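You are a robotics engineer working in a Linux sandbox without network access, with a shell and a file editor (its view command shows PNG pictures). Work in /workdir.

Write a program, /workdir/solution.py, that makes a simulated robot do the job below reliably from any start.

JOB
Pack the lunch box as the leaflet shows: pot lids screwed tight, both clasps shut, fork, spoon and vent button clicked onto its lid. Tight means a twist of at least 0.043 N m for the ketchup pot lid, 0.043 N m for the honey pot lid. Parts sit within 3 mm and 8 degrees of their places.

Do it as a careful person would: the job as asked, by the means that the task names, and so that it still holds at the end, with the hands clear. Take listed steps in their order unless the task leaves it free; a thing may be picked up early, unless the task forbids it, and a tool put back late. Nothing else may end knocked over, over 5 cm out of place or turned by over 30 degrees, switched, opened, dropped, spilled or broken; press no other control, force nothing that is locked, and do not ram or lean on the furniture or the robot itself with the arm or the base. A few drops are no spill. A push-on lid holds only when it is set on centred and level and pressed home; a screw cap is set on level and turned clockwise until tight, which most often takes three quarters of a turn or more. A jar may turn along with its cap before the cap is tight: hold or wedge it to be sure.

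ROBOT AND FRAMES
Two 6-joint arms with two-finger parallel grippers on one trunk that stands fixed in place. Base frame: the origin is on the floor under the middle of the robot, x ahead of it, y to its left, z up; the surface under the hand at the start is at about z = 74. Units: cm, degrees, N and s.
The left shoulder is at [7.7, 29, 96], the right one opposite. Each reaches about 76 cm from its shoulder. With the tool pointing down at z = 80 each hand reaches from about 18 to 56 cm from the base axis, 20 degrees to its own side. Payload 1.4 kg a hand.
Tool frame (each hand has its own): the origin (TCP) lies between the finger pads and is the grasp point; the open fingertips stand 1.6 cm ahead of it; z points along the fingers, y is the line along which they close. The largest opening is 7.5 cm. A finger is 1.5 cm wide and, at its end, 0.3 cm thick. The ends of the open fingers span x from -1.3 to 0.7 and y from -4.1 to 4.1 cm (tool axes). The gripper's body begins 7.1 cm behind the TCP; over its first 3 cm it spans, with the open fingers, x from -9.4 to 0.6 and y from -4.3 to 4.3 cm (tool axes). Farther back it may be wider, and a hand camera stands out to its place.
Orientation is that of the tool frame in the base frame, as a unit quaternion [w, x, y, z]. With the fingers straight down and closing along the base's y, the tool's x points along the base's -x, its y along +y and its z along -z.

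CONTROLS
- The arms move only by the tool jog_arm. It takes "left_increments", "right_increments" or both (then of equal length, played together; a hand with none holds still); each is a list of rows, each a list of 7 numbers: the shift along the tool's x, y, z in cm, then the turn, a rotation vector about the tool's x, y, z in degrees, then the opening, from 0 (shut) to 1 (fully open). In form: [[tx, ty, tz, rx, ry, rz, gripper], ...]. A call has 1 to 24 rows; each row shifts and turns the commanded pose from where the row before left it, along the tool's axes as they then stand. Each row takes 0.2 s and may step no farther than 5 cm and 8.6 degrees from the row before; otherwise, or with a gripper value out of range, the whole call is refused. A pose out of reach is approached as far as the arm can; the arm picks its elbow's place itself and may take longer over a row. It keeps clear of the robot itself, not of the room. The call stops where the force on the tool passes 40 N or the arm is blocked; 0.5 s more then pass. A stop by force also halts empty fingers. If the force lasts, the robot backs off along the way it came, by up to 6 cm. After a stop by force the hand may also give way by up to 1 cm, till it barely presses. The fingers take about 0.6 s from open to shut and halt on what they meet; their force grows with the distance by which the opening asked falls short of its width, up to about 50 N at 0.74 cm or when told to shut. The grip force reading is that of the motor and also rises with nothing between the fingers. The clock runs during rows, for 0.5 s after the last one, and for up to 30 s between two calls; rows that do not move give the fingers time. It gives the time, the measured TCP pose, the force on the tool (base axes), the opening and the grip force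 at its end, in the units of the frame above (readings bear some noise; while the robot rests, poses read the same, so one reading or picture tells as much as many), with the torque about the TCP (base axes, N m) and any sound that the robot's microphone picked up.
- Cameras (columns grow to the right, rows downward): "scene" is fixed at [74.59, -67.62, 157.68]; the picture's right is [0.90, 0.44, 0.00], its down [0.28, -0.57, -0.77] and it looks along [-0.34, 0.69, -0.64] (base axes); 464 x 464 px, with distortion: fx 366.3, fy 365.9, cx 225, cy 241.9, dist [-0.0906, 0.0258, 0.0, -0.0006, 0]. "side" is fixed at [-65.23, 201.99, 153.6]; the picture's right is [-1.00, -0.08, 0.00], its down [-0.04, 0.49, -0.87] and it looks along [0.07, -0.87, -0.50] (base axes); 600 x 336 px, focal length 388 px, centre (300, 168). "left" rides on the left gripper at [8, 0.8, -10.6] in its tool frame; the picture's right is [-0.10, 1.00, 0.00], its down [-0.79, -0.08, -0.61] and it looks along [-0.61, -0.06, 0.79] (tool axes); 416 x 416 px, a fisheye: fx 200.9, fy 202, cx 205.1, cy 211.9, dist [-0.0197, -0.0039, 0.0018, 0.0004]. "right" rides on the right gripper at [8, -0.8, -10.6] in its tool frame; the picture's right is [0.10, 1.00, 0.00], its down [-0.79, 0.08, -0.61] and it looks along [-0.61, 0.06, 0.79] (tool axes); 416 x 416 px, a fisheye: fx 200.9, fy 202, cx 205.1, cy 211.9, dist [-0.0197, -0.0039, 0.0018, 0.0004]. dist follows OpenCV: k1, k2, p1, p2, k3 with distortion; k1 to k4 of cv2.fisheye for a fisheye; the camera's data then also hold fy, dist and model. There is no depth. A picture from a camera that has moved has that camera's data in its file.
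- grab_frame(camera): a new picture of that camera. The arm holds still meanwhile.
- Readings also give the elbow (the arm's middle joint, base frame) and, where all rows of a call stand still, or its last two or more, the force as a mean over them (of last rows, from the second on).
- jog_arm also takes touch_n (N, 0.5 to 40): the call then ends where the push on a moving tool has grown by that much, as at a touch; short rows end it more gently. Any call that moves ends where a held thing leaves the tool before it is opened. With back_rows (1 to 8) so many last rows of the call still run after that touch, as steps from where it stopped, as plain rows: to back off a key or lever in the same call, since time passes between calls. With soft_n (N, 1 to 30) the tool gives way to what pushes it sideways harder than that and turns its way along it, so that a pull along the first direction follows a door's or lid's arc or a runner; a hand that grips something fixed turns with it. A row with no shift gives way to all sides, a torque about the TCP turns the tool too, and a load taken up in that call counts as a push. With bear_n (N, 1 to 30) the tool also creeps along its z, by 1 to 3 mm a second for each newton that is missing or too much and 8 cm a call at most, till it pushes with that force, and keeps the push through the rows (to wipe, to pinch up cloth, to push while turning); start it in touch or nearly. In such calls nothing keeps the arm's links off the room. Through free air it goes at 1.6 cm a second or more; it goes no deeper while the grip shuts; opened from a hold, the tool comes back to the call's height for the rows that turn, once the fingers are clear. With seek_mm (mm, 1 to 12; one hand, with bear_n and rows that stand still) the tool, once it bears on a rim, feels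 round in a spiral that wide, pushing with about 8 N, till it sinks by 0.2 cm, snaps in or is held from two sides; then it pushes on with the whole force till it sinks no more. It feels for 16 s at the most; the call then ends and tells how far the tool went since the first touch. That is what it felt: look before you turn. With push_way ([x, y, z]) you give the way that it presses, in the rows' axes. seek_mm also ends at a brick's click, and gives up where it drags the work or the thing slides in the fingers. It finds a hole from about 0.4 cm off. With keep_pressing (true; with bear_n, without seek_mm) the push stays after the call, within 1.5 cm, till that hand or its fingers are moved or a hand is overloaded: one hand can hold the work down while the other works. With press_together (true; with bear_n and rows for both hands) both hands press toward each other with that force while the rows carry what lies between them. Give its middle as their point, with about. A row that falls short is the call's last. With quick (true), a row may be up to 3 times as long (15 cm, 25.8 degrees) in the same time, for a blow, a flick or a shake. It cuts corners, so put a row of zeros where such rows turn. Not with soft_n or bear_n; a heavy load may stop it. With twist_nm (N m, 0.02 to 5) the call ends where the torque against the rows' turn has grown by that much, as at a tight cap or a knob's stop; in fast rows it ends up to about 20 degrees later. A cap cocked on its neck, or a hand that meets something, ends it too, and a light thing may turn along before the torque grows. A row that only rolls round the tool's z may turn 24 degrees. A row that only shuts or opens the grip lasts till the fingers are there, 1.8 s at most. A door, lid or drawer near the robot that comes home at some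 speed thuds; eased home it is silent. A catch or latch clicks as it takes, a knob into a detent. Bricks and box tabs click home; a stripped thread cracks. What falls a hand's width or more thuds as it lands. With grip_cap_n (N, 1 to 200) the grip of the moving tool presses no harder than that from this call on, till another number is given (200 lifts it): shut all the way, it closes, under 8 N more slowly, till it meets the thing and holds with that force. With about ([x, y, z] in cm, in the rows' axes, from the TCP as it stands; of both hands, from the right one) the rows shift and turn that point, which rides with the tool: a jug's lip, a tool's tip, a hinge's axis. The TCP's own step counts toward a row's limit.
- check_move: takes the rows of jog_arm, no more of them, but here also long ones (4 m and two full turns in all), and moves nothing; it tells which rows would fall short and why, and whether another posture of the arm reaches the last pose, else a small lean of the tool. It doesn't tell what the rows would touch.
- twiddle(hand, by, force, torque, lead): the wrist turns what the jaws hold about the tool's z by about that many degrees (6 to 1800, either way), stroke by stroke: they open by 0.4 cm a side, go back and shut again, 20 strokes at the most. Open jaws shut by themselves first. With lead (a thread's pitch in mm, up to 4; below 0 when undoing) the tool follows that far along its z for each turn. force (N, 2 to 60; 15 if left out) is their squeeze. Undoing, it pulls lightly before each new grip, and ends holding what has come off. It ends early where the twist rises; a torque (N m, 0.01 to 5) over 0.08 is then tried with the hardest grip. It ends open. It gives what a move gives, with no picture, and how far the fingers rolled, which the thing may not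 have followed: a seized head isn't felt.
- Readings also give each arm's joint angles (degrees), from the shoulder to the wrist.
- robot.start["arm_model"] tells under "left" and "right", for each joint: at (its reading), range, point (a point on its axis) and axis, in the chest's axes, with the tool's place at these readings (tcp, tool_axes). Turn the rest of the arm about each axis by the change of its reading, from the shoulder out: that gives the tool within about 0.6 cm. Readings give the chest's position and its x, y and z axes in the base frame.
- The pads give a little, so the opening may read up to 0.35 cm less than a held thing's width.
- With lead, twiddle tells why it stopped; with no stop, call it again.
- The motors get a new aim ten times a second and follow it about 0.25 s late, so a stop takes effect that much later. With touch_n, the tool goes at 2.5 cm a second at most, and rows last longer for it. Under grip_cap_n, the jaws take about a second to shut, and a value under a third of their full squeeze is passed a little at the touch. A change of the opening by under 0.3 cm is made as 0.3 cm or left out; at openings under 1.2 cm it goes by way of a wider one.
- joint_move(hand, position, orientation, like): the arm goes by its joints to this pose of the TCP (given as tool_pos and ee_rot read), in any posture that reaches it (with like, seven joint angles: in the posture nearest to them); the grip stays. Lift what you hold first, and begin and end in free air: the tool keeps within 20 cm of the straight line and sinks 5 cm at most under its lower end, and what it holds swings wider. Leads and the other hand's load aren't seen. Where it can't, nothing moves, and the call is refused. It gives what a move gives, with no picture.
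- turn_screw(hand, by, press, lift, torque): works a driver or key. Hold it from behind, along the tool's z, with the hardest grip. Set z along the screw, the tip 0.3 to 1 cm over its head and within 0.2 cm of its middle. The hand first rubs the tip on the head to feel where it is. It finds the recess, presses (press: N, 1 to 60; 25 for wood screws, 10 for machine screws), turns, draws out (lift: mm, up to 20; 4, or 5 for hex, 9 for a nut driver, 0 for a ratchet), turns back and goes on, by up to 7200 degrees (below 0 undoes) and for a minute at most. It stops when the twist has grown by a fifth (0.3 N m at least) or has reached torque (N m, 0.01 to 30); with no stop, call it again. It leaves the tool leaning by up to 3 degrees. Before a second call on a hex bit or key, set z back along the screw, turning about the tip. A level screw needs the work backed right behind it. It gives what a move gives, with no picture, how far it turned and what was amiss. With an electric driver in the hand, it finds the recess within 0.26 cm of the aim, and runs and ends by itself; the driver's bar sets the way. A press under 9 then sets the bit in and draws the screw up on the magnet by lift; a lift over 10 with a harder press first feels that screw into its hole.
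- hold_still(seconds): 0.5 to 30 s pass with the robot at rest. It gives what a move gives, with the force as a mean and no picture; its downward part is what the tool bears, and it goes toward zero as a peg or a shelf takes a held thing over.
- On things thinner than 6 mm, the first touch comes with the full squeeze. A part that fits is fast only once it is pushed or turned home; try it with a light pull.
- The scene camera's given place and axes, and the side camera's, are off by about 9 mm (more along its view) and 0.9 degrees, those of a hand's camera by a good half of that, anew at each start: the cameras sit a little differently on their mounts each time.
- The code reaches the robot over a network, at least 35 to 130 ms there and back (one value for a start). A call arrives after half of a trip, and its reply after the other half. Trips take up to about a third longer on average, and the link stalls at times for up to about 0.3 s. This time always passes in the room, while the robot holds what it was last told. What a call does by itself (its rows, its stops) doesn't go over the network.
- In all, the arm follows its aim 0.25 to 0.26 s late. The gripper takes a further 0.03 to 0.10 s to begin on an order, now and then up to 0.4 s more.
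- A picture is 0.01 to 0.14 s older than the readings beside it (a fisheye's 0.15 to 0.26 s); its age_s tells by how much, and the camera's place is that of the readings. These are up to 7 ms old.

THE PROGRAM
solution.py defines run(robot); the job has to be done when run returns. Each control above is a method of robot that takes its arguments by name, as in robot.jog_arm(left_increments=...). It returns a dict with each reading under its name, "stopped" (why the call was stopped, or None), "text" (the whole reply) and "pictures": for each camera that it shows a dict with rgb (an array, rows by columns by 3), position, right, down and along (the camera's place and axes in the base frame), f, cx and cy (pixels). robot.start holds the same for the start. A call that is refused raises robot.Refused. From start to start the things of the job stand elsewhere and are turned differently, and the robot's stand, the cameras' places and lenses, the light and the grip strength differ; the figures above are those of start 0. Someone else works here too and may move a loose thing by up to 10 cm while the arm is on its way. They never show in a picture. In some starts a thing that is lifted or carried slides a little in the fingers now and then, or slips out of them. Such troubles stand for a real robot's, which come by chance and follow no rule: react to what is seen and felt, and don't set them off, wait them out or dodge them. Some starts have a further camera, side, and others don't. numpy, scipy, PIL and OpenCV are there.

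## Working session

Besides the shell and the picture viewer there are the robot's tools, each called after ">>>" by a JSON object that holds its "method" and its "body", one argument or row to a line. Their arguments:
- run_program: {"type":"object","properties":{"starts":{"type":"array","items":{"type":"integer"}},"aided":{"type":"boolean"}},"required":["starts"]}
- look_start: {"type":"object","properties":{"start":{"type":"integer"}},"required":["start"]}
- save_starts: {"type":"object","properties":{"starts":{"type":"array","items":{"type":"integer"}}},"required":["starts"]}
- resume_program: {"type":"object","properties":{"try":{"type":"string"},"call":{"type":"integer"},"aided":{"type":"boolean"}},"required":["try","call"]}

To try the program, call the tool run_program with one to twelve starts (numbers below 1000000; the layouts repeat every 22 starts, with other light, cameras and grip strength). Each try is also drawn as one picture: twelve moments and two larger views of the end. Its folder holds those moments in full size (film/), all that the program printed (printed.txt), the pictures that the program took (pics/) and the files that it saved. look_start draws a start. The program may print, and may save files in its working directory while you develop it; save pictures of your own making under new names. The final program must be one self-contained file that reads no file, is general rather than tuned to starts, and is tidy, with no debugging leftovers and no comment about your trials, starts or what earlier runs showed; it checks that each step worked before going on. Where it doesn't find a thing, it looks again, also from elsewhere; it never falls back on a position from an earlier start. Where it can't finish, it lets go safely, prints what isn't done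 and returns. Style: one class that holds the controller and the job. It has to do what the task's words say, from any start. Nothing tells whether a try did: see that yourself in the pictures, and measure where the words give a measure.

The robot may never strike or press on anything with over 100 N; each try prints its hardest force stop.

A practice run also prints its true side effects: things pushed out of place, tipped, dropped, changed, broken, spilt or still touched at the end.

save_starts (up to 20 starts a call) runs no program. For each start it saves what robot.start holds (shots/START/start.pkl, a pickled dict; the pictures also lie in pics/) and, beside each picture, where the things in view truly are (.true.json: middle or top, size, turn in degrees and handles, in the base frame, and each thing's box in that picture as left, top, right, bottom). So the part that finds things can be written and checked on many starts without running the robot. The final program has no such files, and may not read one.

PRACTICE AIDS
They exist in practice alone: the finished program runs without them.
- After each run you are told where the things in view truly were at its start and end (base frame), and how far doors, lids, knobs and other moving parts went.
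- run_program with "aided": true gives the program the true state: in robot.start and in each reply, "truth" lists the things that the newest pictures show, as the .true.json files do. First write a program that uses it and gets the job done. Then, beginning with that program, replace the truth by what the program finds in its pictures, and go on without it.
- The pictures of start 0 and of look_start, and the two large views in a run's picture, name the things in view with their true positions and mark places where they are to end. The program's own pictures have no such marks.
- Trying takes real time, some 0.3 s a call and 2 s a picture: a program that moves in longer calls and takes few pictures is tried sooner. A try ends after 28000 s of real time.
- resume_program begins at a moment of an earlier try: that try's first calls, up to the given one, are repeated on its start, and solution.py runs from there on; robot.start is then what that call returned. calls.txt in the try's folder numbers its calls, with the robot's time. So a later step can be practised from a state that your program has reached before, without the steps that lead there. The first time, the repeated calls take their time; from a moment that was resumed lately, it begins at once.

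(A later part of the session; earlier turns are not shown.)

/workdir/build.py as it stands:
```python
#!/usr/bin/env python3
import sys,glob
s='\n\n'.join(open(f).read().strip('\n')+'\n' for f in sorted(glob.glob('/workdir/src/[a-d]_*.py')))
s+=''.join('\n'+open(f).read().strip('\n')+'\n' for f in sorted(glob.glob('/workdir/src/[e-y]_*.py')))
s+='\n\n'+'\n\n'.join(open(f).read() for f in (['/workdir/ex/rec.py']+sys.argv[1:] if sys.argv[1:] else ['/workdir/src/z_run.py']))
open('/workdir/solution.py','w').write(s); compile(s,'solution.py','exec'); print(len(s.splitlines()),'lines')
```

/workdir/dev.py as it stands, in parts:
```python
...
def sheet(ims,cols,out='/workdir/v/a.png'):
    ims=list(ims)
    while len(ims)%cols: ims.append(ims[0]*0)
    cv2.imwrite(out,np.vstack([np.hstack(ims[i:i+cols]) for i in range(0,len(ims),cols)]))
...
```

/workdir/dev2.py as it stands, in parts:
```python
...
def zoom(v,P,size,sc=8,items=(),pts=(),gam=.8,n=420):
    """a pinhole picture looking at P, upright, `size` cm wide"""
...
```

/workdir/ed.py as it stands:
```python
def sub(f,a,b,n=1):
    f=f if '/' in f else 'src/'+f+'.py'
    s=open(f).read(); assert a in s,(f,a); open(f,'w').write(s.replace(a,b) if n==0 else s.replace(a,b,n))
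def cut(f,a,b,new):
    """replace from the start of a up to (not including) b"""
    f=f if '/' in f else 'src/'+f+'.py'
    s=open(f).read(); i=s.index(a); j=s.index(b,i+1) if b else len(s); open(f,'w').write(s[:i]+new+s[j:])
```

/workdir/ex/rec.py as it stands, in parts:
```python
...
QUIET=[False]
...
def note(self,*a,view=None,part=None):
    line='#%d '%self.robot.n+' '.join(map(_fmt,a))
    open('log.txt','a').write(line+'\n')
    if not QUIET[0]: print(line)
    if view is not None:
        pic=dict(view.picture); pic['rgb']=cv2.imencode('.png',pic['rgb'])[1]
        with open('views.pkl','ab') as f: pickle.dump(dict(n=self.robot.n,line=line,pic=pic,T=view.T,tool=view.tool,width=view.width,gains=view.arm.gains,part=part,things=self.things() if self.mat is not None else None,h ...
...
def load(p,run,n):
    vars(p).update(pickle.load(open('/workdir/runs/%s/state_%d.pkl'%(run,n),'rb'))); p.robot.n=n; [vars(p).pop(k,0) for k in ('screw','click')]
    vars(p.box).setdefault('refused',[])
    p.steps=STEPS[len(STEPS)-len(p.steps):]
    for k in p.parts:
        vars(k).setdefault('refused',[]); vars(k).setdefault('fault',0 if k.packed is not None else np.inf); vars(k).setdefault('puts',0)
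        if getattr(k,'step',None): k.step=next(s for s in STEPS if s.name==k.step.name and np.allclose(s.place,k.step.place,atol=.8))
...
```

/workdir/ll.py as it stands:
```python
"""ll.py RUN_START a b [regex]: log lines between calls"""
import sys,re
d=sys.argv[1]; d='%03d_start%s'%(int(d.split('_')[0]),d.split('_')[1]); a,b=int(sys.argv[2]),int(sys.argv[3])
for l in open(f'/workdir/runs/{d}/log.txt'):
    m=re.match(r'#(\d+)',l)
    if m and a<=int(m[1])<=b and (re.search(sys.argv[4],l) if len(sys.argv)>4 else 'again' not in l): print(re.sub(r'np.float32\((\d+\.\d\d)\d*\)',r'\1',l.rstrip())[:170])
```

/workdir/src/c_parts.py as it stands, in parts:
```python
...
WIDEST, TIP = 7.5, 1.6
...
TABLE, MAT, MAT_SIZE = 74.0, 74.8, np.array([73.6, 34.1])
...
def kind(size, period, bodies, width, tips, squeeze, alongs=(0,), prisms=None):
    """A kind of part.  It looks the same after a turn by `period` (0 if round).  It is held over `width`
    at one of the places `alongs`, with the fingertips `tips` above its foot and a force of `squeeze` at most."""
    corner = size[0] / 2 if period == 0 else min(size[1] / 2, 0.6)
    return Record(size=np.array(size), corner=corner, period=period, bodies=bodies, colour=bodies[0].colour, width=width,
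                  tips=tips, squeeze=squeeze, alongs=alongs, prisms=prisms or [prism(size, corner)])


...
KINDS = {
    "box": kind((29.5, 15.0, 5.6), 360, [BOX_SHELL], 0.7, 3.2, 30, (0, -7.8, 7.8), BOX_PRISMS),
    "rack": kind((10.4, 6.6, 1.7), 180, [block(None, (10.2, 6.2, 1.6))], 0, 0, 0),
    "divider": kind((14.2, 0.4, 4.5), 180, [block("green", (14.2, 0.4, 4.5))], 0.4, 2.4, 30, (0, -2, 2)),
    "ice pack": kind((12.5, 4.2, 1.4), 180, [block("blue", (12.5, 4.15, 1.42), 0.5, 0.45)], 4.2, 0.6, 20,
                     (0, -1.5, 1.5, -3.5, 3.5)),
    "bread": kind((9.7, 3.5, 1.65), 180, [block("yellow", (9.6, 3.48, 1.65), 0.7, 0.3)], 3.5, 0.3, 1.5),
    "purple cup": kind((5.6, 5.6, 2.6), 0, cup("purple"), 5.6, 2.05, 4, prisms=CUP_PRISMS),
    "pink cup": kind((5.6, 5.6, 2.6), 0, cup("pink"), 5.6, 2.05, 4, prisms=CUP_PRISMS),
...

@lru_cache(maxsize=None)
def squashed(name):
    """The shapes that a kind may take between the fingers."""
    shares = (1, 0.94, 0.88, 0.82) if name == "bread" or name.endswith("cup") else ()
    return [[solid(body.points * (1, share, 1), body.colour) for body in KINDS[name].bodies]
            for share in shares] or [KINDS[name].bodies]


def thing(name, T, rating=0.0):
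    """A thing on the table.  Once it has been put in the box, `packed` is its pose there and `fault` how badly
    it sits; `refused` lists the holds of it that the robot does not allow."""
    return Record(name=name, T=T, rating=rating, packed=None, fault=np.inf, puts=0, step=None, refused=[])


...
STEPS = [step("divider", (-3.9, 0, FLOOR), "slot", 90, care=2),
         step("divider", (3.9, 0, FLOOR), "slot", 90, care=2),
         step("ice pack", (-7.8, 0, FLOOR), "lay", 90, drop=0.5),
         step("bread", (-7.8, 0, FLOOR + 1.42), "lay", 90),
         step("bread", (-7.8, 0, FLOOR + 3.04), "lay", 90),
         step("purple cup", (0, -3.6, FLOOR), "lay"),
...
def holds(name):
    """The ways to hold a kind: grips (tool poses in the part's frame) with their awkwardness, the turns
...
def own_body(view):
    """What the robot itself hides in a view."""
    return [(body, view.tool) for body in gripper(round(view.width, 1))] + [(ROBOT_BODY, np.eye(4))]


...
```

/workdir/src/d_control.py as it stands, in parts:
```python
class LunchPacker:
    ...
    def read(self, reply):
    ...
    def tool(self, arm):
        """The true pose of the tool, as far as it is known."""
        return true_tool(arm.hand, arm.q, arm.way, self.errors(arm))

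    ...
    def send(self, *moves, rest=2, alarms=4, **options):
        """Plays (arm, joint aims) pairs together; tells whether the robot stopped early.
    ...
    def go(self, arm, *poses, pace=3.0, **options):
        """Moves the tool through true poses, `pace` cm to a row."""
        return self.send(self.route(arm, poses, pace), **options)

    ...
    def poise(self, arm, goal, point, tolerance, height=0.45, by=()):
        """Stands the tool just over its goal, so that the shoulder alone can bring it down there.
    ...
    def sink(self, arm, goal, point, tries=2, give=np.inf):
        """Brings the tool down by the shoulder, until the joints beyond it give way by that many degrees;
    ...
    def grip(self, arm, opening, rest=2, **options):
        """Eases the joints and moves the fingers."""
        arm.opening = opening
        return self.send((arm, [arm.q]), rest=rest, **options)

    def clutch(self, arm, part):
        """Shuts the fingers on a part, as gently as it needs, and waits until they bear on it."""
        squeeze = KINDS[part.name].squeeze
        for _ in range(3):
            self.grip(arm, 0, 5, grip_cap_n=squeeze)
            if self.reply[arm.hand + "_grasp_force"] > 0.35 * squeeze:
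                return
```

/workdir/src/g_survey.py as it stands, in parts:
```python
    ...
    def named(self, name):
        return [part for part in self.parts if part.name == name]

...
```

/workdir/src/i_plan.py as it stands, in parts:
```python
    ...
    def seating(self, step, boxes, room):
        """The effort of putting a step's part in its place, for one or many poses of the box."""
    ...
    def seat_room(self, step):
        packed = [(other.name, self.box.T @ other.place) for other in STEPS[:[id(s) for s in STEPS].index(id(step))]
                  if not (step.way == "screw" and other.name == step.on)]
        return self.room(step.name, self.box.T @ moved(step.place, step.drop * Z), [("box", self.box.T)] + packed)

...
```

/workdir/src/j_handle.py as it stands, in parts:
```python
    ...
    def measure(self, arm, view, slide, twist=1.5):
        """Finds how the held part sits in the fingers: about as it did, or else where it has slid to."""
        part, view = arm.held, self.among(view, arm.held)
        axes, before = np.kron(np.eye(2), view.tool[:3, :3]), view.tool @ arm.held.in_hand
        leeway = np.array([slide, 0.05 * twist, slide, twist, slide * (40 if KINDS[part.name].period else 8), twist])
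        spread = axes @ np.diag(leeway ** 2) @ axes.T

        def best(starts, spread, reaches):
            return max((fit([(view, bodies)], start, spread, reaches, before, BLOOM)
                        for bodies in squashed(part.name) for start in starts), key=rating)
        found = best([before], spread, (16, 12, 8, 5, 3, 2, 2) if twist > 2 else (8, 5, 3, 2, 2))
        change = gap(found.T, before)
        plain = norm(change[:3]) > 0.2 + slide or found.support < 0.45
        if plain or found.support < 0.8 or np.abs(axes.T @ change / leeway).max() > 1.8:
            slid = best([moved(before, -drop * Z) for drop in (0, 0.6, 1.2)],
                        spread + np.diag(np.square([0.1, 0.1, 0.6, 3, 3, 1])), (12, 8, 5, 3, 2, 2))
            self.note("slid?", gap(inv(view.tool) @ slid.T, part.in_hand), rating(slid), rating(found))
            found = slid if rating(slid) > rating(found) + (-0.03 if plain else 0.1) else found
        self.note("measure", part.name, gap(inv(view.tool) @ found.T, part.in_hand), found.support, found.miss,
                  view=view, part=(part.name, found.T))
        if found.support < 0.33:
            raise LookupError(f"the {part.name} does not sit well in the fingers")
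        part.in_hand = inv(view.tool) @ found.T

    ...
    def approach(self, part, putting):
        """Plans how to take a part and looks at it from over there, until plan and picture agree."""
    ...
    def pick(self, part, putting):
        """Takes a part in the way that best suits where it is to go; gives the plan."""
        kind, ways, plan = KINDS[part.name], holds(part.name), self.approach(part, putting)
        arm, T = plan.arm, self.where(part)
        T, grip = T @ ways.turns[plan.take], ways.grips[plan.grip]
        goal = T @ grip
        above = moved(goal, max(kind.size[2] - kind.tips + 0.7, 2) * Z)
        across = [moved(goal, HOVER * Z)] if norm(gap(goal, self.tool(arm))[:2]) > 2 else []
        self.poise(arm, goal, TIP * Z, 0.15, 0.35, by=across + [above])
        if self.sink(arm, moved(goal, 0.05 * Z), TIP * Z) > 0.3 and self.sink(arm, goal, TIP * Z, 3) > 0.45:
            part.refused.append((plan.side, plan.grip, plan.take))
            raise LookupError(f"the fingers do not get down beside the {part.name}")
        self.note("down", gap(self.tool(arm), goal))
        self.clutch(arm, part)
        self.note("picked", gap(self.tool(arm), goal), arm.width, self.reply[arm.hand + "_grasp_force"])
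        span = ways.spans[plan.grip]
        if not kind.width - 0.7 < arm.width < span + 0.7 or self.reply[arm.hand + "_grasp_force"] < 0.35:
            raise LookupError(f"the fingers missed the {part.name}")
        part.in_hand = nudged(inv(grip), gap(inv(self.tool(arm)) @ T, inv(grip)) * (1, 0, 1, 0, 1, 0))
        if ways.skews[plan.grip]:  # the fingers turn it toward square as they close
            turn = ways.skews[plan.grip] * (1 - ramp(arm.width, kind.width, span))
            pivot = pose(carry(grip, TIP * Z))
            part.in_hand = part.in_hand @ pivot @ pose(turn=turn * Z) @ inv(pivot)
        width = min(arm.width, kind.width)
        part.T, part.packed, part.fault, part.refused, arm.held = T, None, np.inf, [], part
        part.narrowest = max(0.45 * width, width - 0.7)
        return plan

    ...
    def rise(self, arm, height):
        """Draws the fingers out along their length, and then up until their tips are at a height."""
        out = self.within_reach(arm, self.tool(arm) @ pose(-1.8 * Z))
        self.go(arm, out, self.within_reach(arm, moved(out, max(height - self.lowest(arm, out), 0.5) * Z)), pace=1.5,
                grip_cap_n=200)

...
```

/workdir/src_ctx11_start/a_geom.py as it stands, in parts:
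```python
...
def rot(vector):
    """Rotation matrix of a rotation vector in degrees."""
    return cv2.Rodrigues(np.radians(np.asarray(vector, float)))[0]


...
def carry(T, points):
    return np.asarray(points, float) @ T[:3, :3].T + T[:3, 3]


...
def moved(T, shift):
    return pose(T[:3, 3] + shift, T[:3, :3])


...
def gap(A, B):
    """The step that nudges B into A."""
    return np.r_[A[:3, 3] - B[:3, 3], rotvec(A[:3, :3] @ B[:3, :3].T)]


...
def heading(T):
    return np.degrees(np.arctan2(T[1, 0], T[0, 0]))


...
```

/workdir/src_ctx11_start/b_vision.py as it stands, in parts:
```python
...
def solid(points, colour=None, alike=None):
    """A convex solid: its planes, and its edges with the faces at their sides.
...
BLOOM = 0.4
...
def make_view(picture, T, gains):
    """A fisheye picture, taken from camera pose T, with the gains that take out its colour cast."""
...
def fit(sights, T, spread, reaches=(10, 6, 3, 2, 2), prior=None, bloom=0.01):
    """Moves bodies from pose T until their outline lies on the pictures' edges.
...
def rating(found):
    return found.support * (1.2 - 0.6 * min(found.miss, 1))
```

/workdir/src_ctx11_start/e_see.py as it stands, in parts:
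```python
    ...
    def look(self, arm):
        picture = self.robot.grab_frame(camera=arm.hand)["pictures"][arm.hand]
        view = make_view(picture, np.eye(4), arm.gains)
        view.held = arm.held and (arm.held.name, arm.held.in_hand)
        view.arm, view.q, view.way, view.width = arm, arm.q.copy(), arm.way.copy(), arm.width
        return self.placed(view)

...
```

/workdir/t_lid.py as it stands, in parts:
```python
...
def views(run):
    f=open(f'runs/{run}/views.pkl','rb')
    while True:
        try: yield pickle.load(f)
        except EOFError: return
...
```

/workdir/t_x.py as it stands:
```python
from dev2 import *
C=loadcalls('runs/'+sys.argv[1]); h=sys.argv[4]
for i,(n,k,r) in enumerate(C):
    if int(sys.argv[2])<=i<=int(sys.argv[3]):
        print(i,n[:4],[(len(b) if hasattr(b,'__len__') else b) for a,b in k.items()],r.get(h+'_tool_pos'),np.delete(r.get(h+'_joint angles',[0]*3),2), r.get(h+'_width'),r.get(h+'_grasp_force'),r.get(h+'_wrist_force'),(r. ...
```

```bash
cd /workdir && python3 ll.py 48_2 283 460 | grep -v inspect | cut -c1-150 | head -50; python3 ll.py 48_2 460 900 'END|aligned|sunk|!!|stroke|shut' | cut -c1-130
```

```text
#284 PLAN purple cup right 1.26 0.00 1.50
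#287 locate purple cup [0.00 -.06 .06 -2.23 -.42 .93] 17.38 1.00 0.30
#292 down [-.05 .02 .08 .07 .56 -.36]
#293 picked [-.03 .04 .14 -.01 .56 -.38] 5.17 4.80
#296 measure purple cup [-.00 .02 .02 -.15 .23 .18] 0.97 0.39
#301 laid [0.06 .01 .01 -.32 .12 .16]
#303 lies [0.05 .12 .01 .09 -.09 .09] [0.06 -3.60 .40 -90.0 .00]
#307 END purple cup 0.29 [0.02 .06 .03 .27 .66 -.35] [0.06 -3.60 .40 -90.0 .00]
#307 SAVED pink cup
#307 PLAN pink cup right 1.46 7.00 1.50
#309 locate pink cup [-.08 -.02 -.03 -.09 -.12 2.60] 0.13 0.94 0.31
#314 down [0.08 -.16 .17 .00 .33 .31]
#315 picked [0.11 -.16 .21 .08 .24 .36] 5.29 2.20
#316 !! [] stopped in row 4 (right hand): the held thing left the tool; the commanded pose is now the measured one
#316 TROUBLE the pink cup has slipped out of the fingers lose:926 < send:907 < go:971 < lift:1778 < fetch:1859
#366 PLAN pink cup right 1.46 7.00 1.50
#368 locate pink cup [0.05 .02 -.16 .17 .03 -2.31] 0.10 0.96 0.29
#372 down [-.07 -.08 .06 -.18 .03 -.16]
#374 picked [-.04 -.08 .10 -.14 -.07 -.16] 4.81 3.40
#374 TROUBLE the fingers missed the pink cup pick:1766 < fetch:1858 < put:1882 < pack:1873 < attempt:2166
#424 PLAN pink cup right 1.46 7.00 1.50
#426 locate pink cup [-.01 -.02 -.08 -.23 -.12 .26] 0.11 1.00 0.33
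#430 down [0.10 -.02 -.01 .03 .22 -.11]
#431 picked [0.11 -.03 -.01 -.03 .23 -.13] 5.27 6.00
#434 measure pink cup [0.00 .00 .03 -.00 .06 .57] 0.99 0.25
#443 laid [-.05 .03 .08 -.31 -.21 .28]
#445 lies [-.04 .04 -.01 -.22 -.31 .58] [-.16 3.70 .40 177.0 .00]
#449 END pink cup 0.43 [-.05 .07 .14 .04 -.46 .55] [-.16 3.70 .40 177.0 .00]
#449 SAVED cheese
#449 PLAN cheese right 0.94 7.00 1.50
#452 locate cheese [0.05 .02 -.13 -.08 .09 -2.37] 0.03 0.77 0.25
#456 down [0.09 -.02 .21 -.22 .13 -.40]
#457 picked [0.05 .00 .22 -.21 .21 -.37] 3.15 1.80
#460 measure cheese [0.06 .00 -.01 -.06 -.08 -.07] 0.92 0.29
#474 END cheese 0.52 [-.00 .11 .10 .58 -.42 .20] [-.04 -3.50 .80 55.0 .00]
#498 END tomato 0.60 [-.10 .09 .11 -.96 -.09 -.18] [-.26 3.70 .80 106.0 .00]
#515 aligned [-.09 .22 .94 .40 .39 .00]
#519 sunk [0.01 -.15 -.03 -.81 .08 .02]
#524 END honey pot 0.88 [-.05 -.00 .01 3.54 3.90 -.93] [7.86 -3.56 .40 -52.0 .00]
#544 aligned [-.05 .24 1.01 .37 .47 .17]
#547 sunk [-.03 -.04 .00 -.57 .43 .18]
#552 END ketchup pot 0.51 [0.05 -.06 .12 .75 -1.25 -.95] [7.84 3.64 .40 162.0 .00]
#599 aligned [-.04 .10 1.35 .26 -.16 -.13]
#603 sunk [0.15 -.26 .02 -1.48 -.81 -.19]
#604 stroke 90 [-.02 -.35 .01 -.73 -.55 -89.8] 4.19 [-3.17 -2.25 15.4] 0.07
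#609 stroke 210 [-.08 -.43 -.57 -.98 -.51 -90.3] 4.21 [-3.34 -2.93 13.4] 0.08
#614 stroke 330 [-.03 -.44 -.62 -.94 -.65 -90.5] 4.21 [-3.10 -3.24 13.2] 0.07
#619 stroke 450 [-.10 -.49 -.67 -1.28 -1.04 -89.3] 4.21 [-3.02 -1.85 13.1] 0.13
#624 stroke 570 [-.03 -.49 -.65 -.93 -.98 -89.4] 4.21 [-2.41 -2.51 13.5] 0.10
#629 stroke 690 [-.12 -.50 -.59 -1.06 -1.21 -89.5] 4.21 [-2.54 -2.69 13.3] 0.15
#634 stroke 810 [-.09 -.53 -.48 -1.36 -1.22 -89.5] 4.21 [-2.81 -2.53 13.3] 0.13
#640 END honey pot lid 0.63 [-.06 -.12 .13 1.00 .07 .26] [7.77 -3.67 2.90 142.0 .00]
#658 aligned [-.02 .11 1.02 .49 .14 .03]
#662 sunk [-.01 -.16 .09 -.67 -.04 .06]
#663 stroke 90 [-.13 -.25 -.08 -.82 -.16 -90.0] 4.21 [-4.11 -1.91 15.1] 0.02
#668 stroke 210 [-.38 -.40 -.76 -1.74 -.02 -89.9] 4.23 [-3.72 -1.63 12.6] 0.09
#673 stroke 330 [-.49 -.41 -.62 -1.69 -.54 -89.8] 4.23 [-4.21 -2.29 13.7] 0.06
#678 stroke 450 [-.48 -.41 -.73 -1.60 -.48 -89.3] 4.21 [-2.76 -1.70 13.2] 0.14
#683 stroke 570 [-.39 -.30 -.64 -1.09 -.39 -89.4] 4.21 [-3.42 -2.12 13.9] 0.09
#689 END ketchup pot lid 0.58 [0.01 -.13 .17 1.06 .71 -.35] [7.74 3.54 2.90 -88.0 .00]
#752 aligned [-.02 -.04 .52 -1.17 -.48 .17]
#756 sunk [-.03 -.11 .18 -1.51 -.33 .16]
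#763 END box lid 0.94 [-.12 -.09 .03 .65 -.81 -.19] [-.10 -.00 5.20 .00 .00]
#771 !! ['heard: click, click']
#774 shut (0.68, 242.44) {1: 90.0, -1: np.float64(90.0)} 2
#775 shut (0.72, 271.48) {1: np.float64(90.0), -1: np.float64(90.0)} 2
#796 aligned [-.05 .09 1.18 .22 .76 .10]
#800 sunk [0.11 -.15 .16 -1.05 .06 .07]
#807 END vent button 0.30 [0.00 -.00 .06 -.33 .01 .79]
#821 aligned [-.08 .14 1.20 1.84 2.59 .12]
#825 sunk [0.11 -.09 .25 .73 1.72 .19]
#832 END spoon 0.20 [-.03 -.03 -.02 -1.10 .48 .20]
#856 aligned [0.03 -.06 .62 .26 .37 .02]
#860 sunk [0.06 .02 .35 -.11 -.02 -.02]
#867 END fork 0.21 [-.04 -.03 .04 1.02 .78 -.02] [-.08 4.30 6.20 .00 .00]
```

```bash
cd /workdir && python3 t_x.py 048_start2 9 21 right | cut -c1-20,78-170;  python3 t_x.py 048_start2 31 35 right | cut -c1-170;  python3 t_x.py 048_start2 89 93 right | cut -c1-170; python3 t_x.py 048_start2 147 162 right | cut -c1-20,78-170
```

```text
9 jog_ [2] [32.49, -0.2 [-2.1, -0.1, 0.8] 
10 jog_ [4, 6] [32.5.17 4.8 [3.0, -0.4, -0.1] 
11 jog_ [4] [32.84,  3.5 [1.2, -1.1, -4.2] 
12 jog_ [17] [43.29,[-2.1, -1.6, 1.9] 
13 grab [5] None [0 
14 jog_ [8] [43.51, 0.2, 0.7, 1.0] 
15 jog_ [2] [43.51, 2.4, 1.3, 0.2] 
16 jog_ [2] [43.45, -2.1, -1.0, 1.2] 
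17 jog_ [2] [43.21, -2.4, -1.0, 0.1] 
18 jog_ [2] [43.13, -1.3, 0.7, 0.9] 
19 jog_ [3] [43.17, -2.4, -0.6, 0.4] 
20 grab [5] None [0 
21 jog_ [200, 8] [430.0 [0.6, -0.4, -1.9] 
31 jog_ [2] [41.14, -33.14, 78.63] [ -3.6  32.4 108.6  30.9  92.   -4.5] 7.47 0.0 [-3.1, 0.4, 1.7] 
32 jog_ [4, 6] [41.18, -33.15, 78.67] [ -3.7  32.3 108.6  30.9  91.9  -4.5] 5.29 2.2 [0.4, 1.7, -0.2] 
33 jog_ [4] [41.42, -33.14, 82.84] [ -3.6  27.3 105.5  38.3  92.   -4.5] 3.31 0.0 [-0.2, 1.5, -1.7] stopped in row 4 (right hand): the held thing left
34 jog_ [3] [41.42, -33.13, 82.84] [ -3.6  27.3 105.5  38.3  92.   -4.5] 1.52 0.0 [-0.2, -1.2, -2.0] 
35 jog_ [3] [41.41, -33.13, 82.82] [ -3.6  27.3 105.5  38.3  92.   -4.5] 2.3 0.0 [-0.4, -0.2, 0.1] 
89 jog_ [2] [41.27, -33.75, 78.5] [ -4.9  32.7 108.4  30.5  92.7   1.1] 7.5 0.1 [-0.3, -0.7, 1.1] 
90 jog_ [4, 6] [41.31, -33.74, 78.56] [ -4.9  32.6 108.4  30.5  92.7   1.2] 5.43 1.0 [1.3, -0.4, 0.0] 
91 jog_ [4, 6] [41.31, -33.74, 78.55] [ -4.9  32.6 108.4  30.5  92.7   1.1] 4.81 3.4 [0.3, -0.4, 0.6] 
92 jog_ [3] [41.31, -33.74, 78.55] [ -4.9  32.6 108.4  30.5  92.7   1.2] 4.81 3.1 [-0.3, 0.3, 1.0] 
93 jog_ [3] [41.31, -33.72, 78.56] [ -4.9  32.6 108.4  30.5  92.7   1.2] 5.61 0.1 [-0.3, 0.1, -0.5] 
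147 jog_ [2] [41.41, 0.1 [-1.9, 0.3, 0.6] 
148 jog_ [4, 6] [41.5.27 6.0 [-1.0, 0.4, -0.3] 
149 jog_ [4] [41.69, 2.9 [-0.3, -0.3, -2.8] 
150 jog_ [18] [50.36[-2.6, -1.5, 1.1] 
151 grab [5] None [0
152 jog_ [7] [50.55,[3.2, 1.1, 1.4] 
153 jog_ [2] [50.5, -2.9, -0.7, 0.4] 
154 jog_ [2] [50.5, -5.6, -1.9, -0.1] 
155 jog_ [2] [50.64,[-7.2, -3.0, -0.1] 
156 jog_ [2] [50.66,[0.2, 0.0, 1.1] 
157 jog_ [2] [50.39,[-5.8, -1.2, 0.1] 
158 jog_ [2] [50.41,[2.1, 0.8, 2.5] 
159 jog_ [2] [50.38,-2.4, -1.1, 3.0] 
160 jog_ [2] [50.38,-1.8, -0.6, 3.2] 
161 jog_ [3] [50.35,[-1.2, -0.7, 0.8] 
162 grab [5] None [0
```

```bash
cd /workdir && cat > ex/g3.py <<'E'
@guarded
def run(p):
    load(p,'040_start2',283); p.read(p.robot.start); part=p.named('pink cup')[0]; step=STEPS[6]; ways=holds(part.name)
    for cap,dz in ((4,0),(4,-.3),(7,0),(7,-.3),(10,-.1),(2.5,-.1),(7,.25),(4,-.15),(7,-.15),(14,-.15)):
        QUIET[0]=True
        plan=p.approach(part,p.seating(step,p.box.T,p.seat_room(step))); arm=plan.arm
        goal=moved(part.T@ways.tools[plan.grip,plan.take],dz*Z)
        p.poise(arm,goal,TIP*Z,.15,.35,by=[moved(goal,2*Z)]); p.sink(arm,goal,TIP*Z,4); d=gap(p.tool(arm),goal)[:3]+dz*Z; o=[]
        def rd(): o.append('%.2f/%.1f%s'%(arm.width,p.reply[arm.hand+'_grasp_force'],'L' if p.reply['stopped'] else ''))
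        arm.opening=0
        for k in range(3): p.send((arm,[arm.q]),rest=4,alarms=0,grip_cap_n=cap); rd()
        p.go(arm,moved(p.tool(arm),3*Z),pace=1.8,rest=0,alarms=0); rd(); p.send((arm,[]),rest=6,alarms=0); rd()
        v=p.look(arm); t=[t for t in p.robot.truth if 'pink' in t['name']][0]; p.note('held',view=v,part=('pink cup',moved(part.T,3*Z)))
        print(cap,dz,d.round(2),' '.join(o),t['foot_top_z'],t['tilt'])
        p.go(arm,moved(goal,.1*Z),pace=1.0); p.grip(arm,7.2); p.rise(arm,MAT+6)
E
./build.py ex/g3.py
```

```text
2259 lines
```

>>> {"method": "resume_program", "body": {
  "try": "040_start2",
  "call": 283,
  "aided": true
}}

```text
start 2: the program ran to its end; ended at 698 s after 160 calls; force stops 0; side effects: none; picture: runs/049_start2/film.png
truly, at the start (base frame, cm): lunch box middle [59.4, -14.5, 77.6], turned -90.0 degrees; divider middle [59.7, -34.8, 77.5], turned -90.0 degrees; divider middle [59.7, -39.2, 77.5], turned -90.0 degrees; ice pack middle [67.8, -45.4, 75.5], turned 77.0 degrees; egg bread finger middle [42.7, -39.8, 75.6], turned -87.0 degrees; egg bread finger middle [38.1, -49.5, 75.6], turned -82.0 degrees; pink snack cup middle [38.4, -23.5, 76.1], turned 117.0 degrees; purple snack cup middle [33.4, -31.4, 75.9], turned -177.0 degrees; cherry tomato middle [47.4, -32.9, 76.2], turned -90.0 degrees; round cheese middle [52.7, -29.6, 75.8], turned -98.0 degrees; ketchup pot middle [37.6, 15.7, 76.5], turned 65.0 degrees; honey pot middle [34.7, 0.1, 76.5], turned -83.0 degrees; lunch box lid middle [56.6, 16.8, 76.2], turned 83.0 degrees; ketchup pot lid middle [41.7, 7.4, 75.4], turned 59.0 degrees; honey pot lid middle [36.0, 23.8, 75.0], turned -149.0 degrees; lunch fork middle [47.2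, -6.4, 75.3], turned -90.0 degrees
truly, at the end (base frame, cm): lunch box middle [46.9, -12.7, 77.6], turned -91.0 degrees; divider middle [47.0, -8.8, 77.4], turned -91.0 degrees; divider middle [46.8, -16.6, 77.4], turned -91.0 degrees; egg bread finger middle [46.9, -4.8, 79.0], turned -90.0 degrees; egg bread finger middle [47.1, -4.8, 77.4], turned -90.0 degrees; pink snack cup middle [41.0, -32.4, 76.1], turned 88.0 degrees; purple snack cup middle [33.3, -31.4, 75.9], turned -177.0 degrees; cherry tomato middle [47.4, -32.9, 76.2], turned -90.0 degrees; round cheese middle [52.7, -29.6, 75.8], turned -98.0 degrees; ketchup pot middle [37.6, 15.7, 76.5], turned 65.0 degrees; honey pot middle [34.7, 0.1, 76.5], turned -83.0 degrees; lunch box lid middle [56.6, 16.8, 76.2], turned 83.0 degrees; ketchup pot lid middle [41.7, 7.4, 75.4], turned 59.0 degrees; honey pot lid middle [36.0, 23.8, 75.0], turned -148.0 degrees; lunch fork middle [41.2, -44.1, 75.3], turned 179.0 degrees; lunch spoon middle [50.8, -46.6, 75.3], turned -151.0 degrees
4 0 [-0.04  0.04 -0.06] 5.50/12.3 4.58/5.4 4.58/4.9 4.58/5.1 4.58/5.1 [78.0, 80.7] 1
4 -0.3 [-0.1   0.08 -0.34] 5.52/12.6 4.60/4.9 4.60/5.2 4.60/4.6 4.60/4.8 [78.0, 80.7] 1
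7 0 [-0.01  0.09 -0.01] 5.34/1.7 4.55/5.2 4.55/5.0 4.55/4.7 4.55/4.6 [77.9, 80.6] 0
7 -0.3 [-0.08  0.22 -0.33] 5.45/10.3 4.53/5.2 4.53/5.6 4.53/5.5 4.53/5.6 [78.0, 80.6] 1
10 -0.1 [-0.01  0.13 -0.1 ] 5.24/1.9 4.21/9.1 4.21/9.0 4.21/9.7 4.23/8.7 [78.1, 80.7] 1
2.5 -0.1 [-0.1   0.11 -0.03] 5.36/1.2 4.99/1.5 4.99/2.0 4.99/2.1 4.99/1.6 [77.9, 80.6] 0
7 0.25 [0.16 0.09 0.3 ] 5.31/1.8 4.53/4.6 4.53/5.3 4.53/5.8 4.53/5.3 [78.0, 80.7] 1
4 -0.15 [-0.02  0.07 -0.15] 5.41/11.2 4.85/2.8 4.85/3.1 4.85/2.8 4.85/3.1 [77.8, 80.4] 0
7 -0.15 [-0.03  0.06 -0.22] 5.27/6.6 4.53/5.9 4.53/5.4 4.53/5.8 4.51/5.9 [78.1, 80.8] 0
14 -0.15 [-0.01  0.03 -0.1 ] 5.08/4.3 4.16/12.5 4.12/10.5 4.12/9.7 4.12/10.8 [78.1, 80.8] 1
```

```bash
cd /workdir && grep held runs/049_start2/log.txt | head -10 | tr '\n' ' '; python3 - <<'E'
import sys; sys.argv=['x']
from t_lid import *
ims=[]
for i,d in enumerate([d for d in views('049_start2') if 'held' in d['line']]):
    if i not in (0,4,5): continue
    d['pic']['rgb']=cv2.imdecode(d['pic']['rgb'],1); v=make_view(d['pic'],d['T'],d['gains']); v.tool=d['tool']; v.width=d['width']; v.blockers=own_body(v)
    T=d['part'][1].copy(); T[:3,:3]=rot(heading(d['tool'])*Z); o=[]
    for sx in (1,1.08,1.16):
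      for sy in (1,.9,.8,.72):
        b=[solid(x.points*(sx,sy,1),x.colour) for x in KINDS['pink cup'].bodies]; f=fit([(v,b)],T,(.3,.1,.3,1.5,2,1),(12,8,5,3,2,2)); o.append((round(rating(f),2),sx,sy,b,f))
    o.sort(key=lambda x:-x[0]); print(d['width'],[(x[:3],gap(x[4].T,T)[:3].round(2).tolist()) for x in o[:3]]); ims.append(zoom(v,carry(T,1.5*Z),9,items=[(o[0][3],o[0][4].T)],n=330))
sheet(ims,3)
E
```

```text
#296 held #311 held #327 held #342 held #360 held #377 held #393 held #408 held #423 held #440 held 4.58 [((np.float64(1.04), 1.16, 0.9), [1.15, 0.11, -0.72]), ((np.float64(1.0), 1.08, 0.9), [0.89, 0.1, -0.38]), ((np.float64(0.94), 1, 0.8), [0.23, -0.01, 0.45])]
4.23 [((np.float64(1.05), 1.08, 0.8), [0.58, 0.08, -0.11]), ((np.float64(1.03), 1, 0.8), [0.33, 0.13, 0.21]), ((np.float64(0.88), 1.16, 0.8), [0.71, 0.05, -0.3])]
4.99 [((np.float64(0.99), 1, 0.9), [0.07, 0.03, 0.21]), ((np.float64(0.98), 1.16, 1), [0.95, -0.09, -0.87]), ((np.float64(0.89), 1.08, 1), [0.7, -0.05, -0.56])]
```

View /workdir/v/a.png

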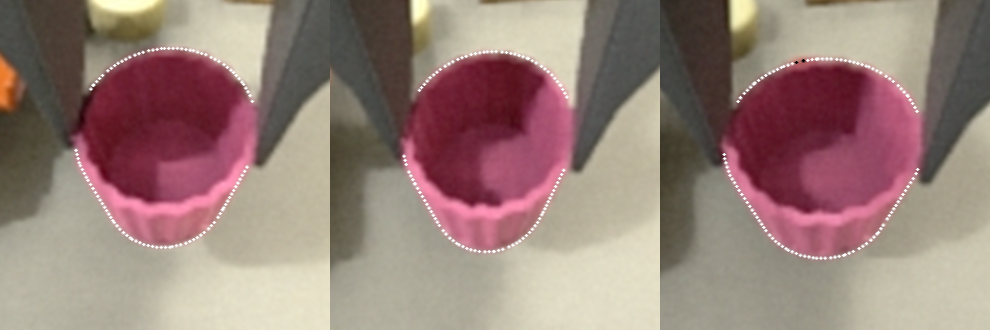

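```bash
cd /workdir && cat > /tmp/p4.py <<'E'
from ed import *
C,D,J,K,L,I,G='src/c_parts.py','src/d_control.py','src/j_handle.py','src/k_steps.py','src/l_job.py','src/i_plan.py','src/g_survey.py'
sub(C,'5.6, 2.05, 4, prisms','5.6, 2.0, 5, prisms',0)
cut(C,'@lru_cache(maxsize=None)\ndef squashed','def thing','''def squashed(name, opening):
    """A kind's bodies as they look between the fingers; those that are held gently are the ones that give."""
    part = KINDS[name]
    if part.squeeze > 10:
        return part.bodies
    share = min((opening + 0.12) / part.width, 1)
    return [solid(body.points * (1, share, 1), body.colour, body.alike) for body in part.bodies]


''')
sub(J,'''            return max((fit([(view, bodies)], start, spread, reaches, before, BLOOM)
                        for bodies in squashed(part.name) for start in starts), key=rating)''','''            return max((fit(sights, start, spread, reaches, before, BLOOM) for start in starts), key=rating)''')
sub(J,'''        spread = axes @ np.diag(leeway ** 2) @ axes.T
''','''        spread, sights = axes @ np.diag(leeway ** 2) @ axes.T, [(view, squashed(part.name, arm.width))]
''')
sub(J,'if not kind.width - 0.7 < arm.width < span + 0.7 or','if not max(0.7 * kind.width - 0.3, 0.12) < arm.width < span + 0.7 or')
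cut(D,'    def clutch',None,'''    def clutch(self, arm, part):
        """Shuts the fingers on a part, as gently as it needs, and waits until they bear on it and it gives no more."""
        squeeze = KINDS[part.name].squeeze
        for _ in range(4):
            before = arm.width
            self.grip(arm, 0, 4, grip_cap_n=squeeze)
            if self.reply[arm.hand + "_grasp_force"] > 0.35 * squeeze and (squeeze > 10 or arm.width > before - 0.08):
                return
''')
E
python3 /tmp/p4.py; grep -n "^def solid" -A14 src/*.py | head -30; ./build.py ex/all.py
```

```text
src/b_vision.py:4:def solid(points, colour=None, alike=None):
src/b_vision.py-5-    """A convex solid: its planes, and its edges with the faces at their sides.
src/b_vision.py-6-
src/b_vision.py-7-    Solids that are `alike` in colour do not show against each other.
src/b_vision.py-8-    """
src/b_vision.py-9-    points = np.asarray(points, float)
src/b_vision.py-10-    hull = ConvexHull(points)
src/b_vision.py-11-    faces = np.repeat(np.arange(len(hull.simplices)), 3)
src/b_vision.py-12-    others = hull.neighbors.ravel()
src/b_vision.py-13-    ends = np.stack([np.roll(hull.simplices, k, 1).ravel() for k in (1, 2)], 1)
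src/b_vision.py-14-    bent = np.sum(hull.equations[faces, :3] * hull.equations[others, :3], 1) < 1 - 1e-7
src/b_vision.py-15-    keep = bent & (faces < others)
src/b_vision.py-16-    middle = (points.min(0) + points.max(0)) / 2
src/b_vision.py-17-    return Record(points=points[hull.vertices], ends=points[ends[keep]], colour=colour, alike=alike or colour,
src/b_vision.py-18-                  sides=hull.equations[np.stack([faces[keep], others[keep]], 1)],
2248 lines
```

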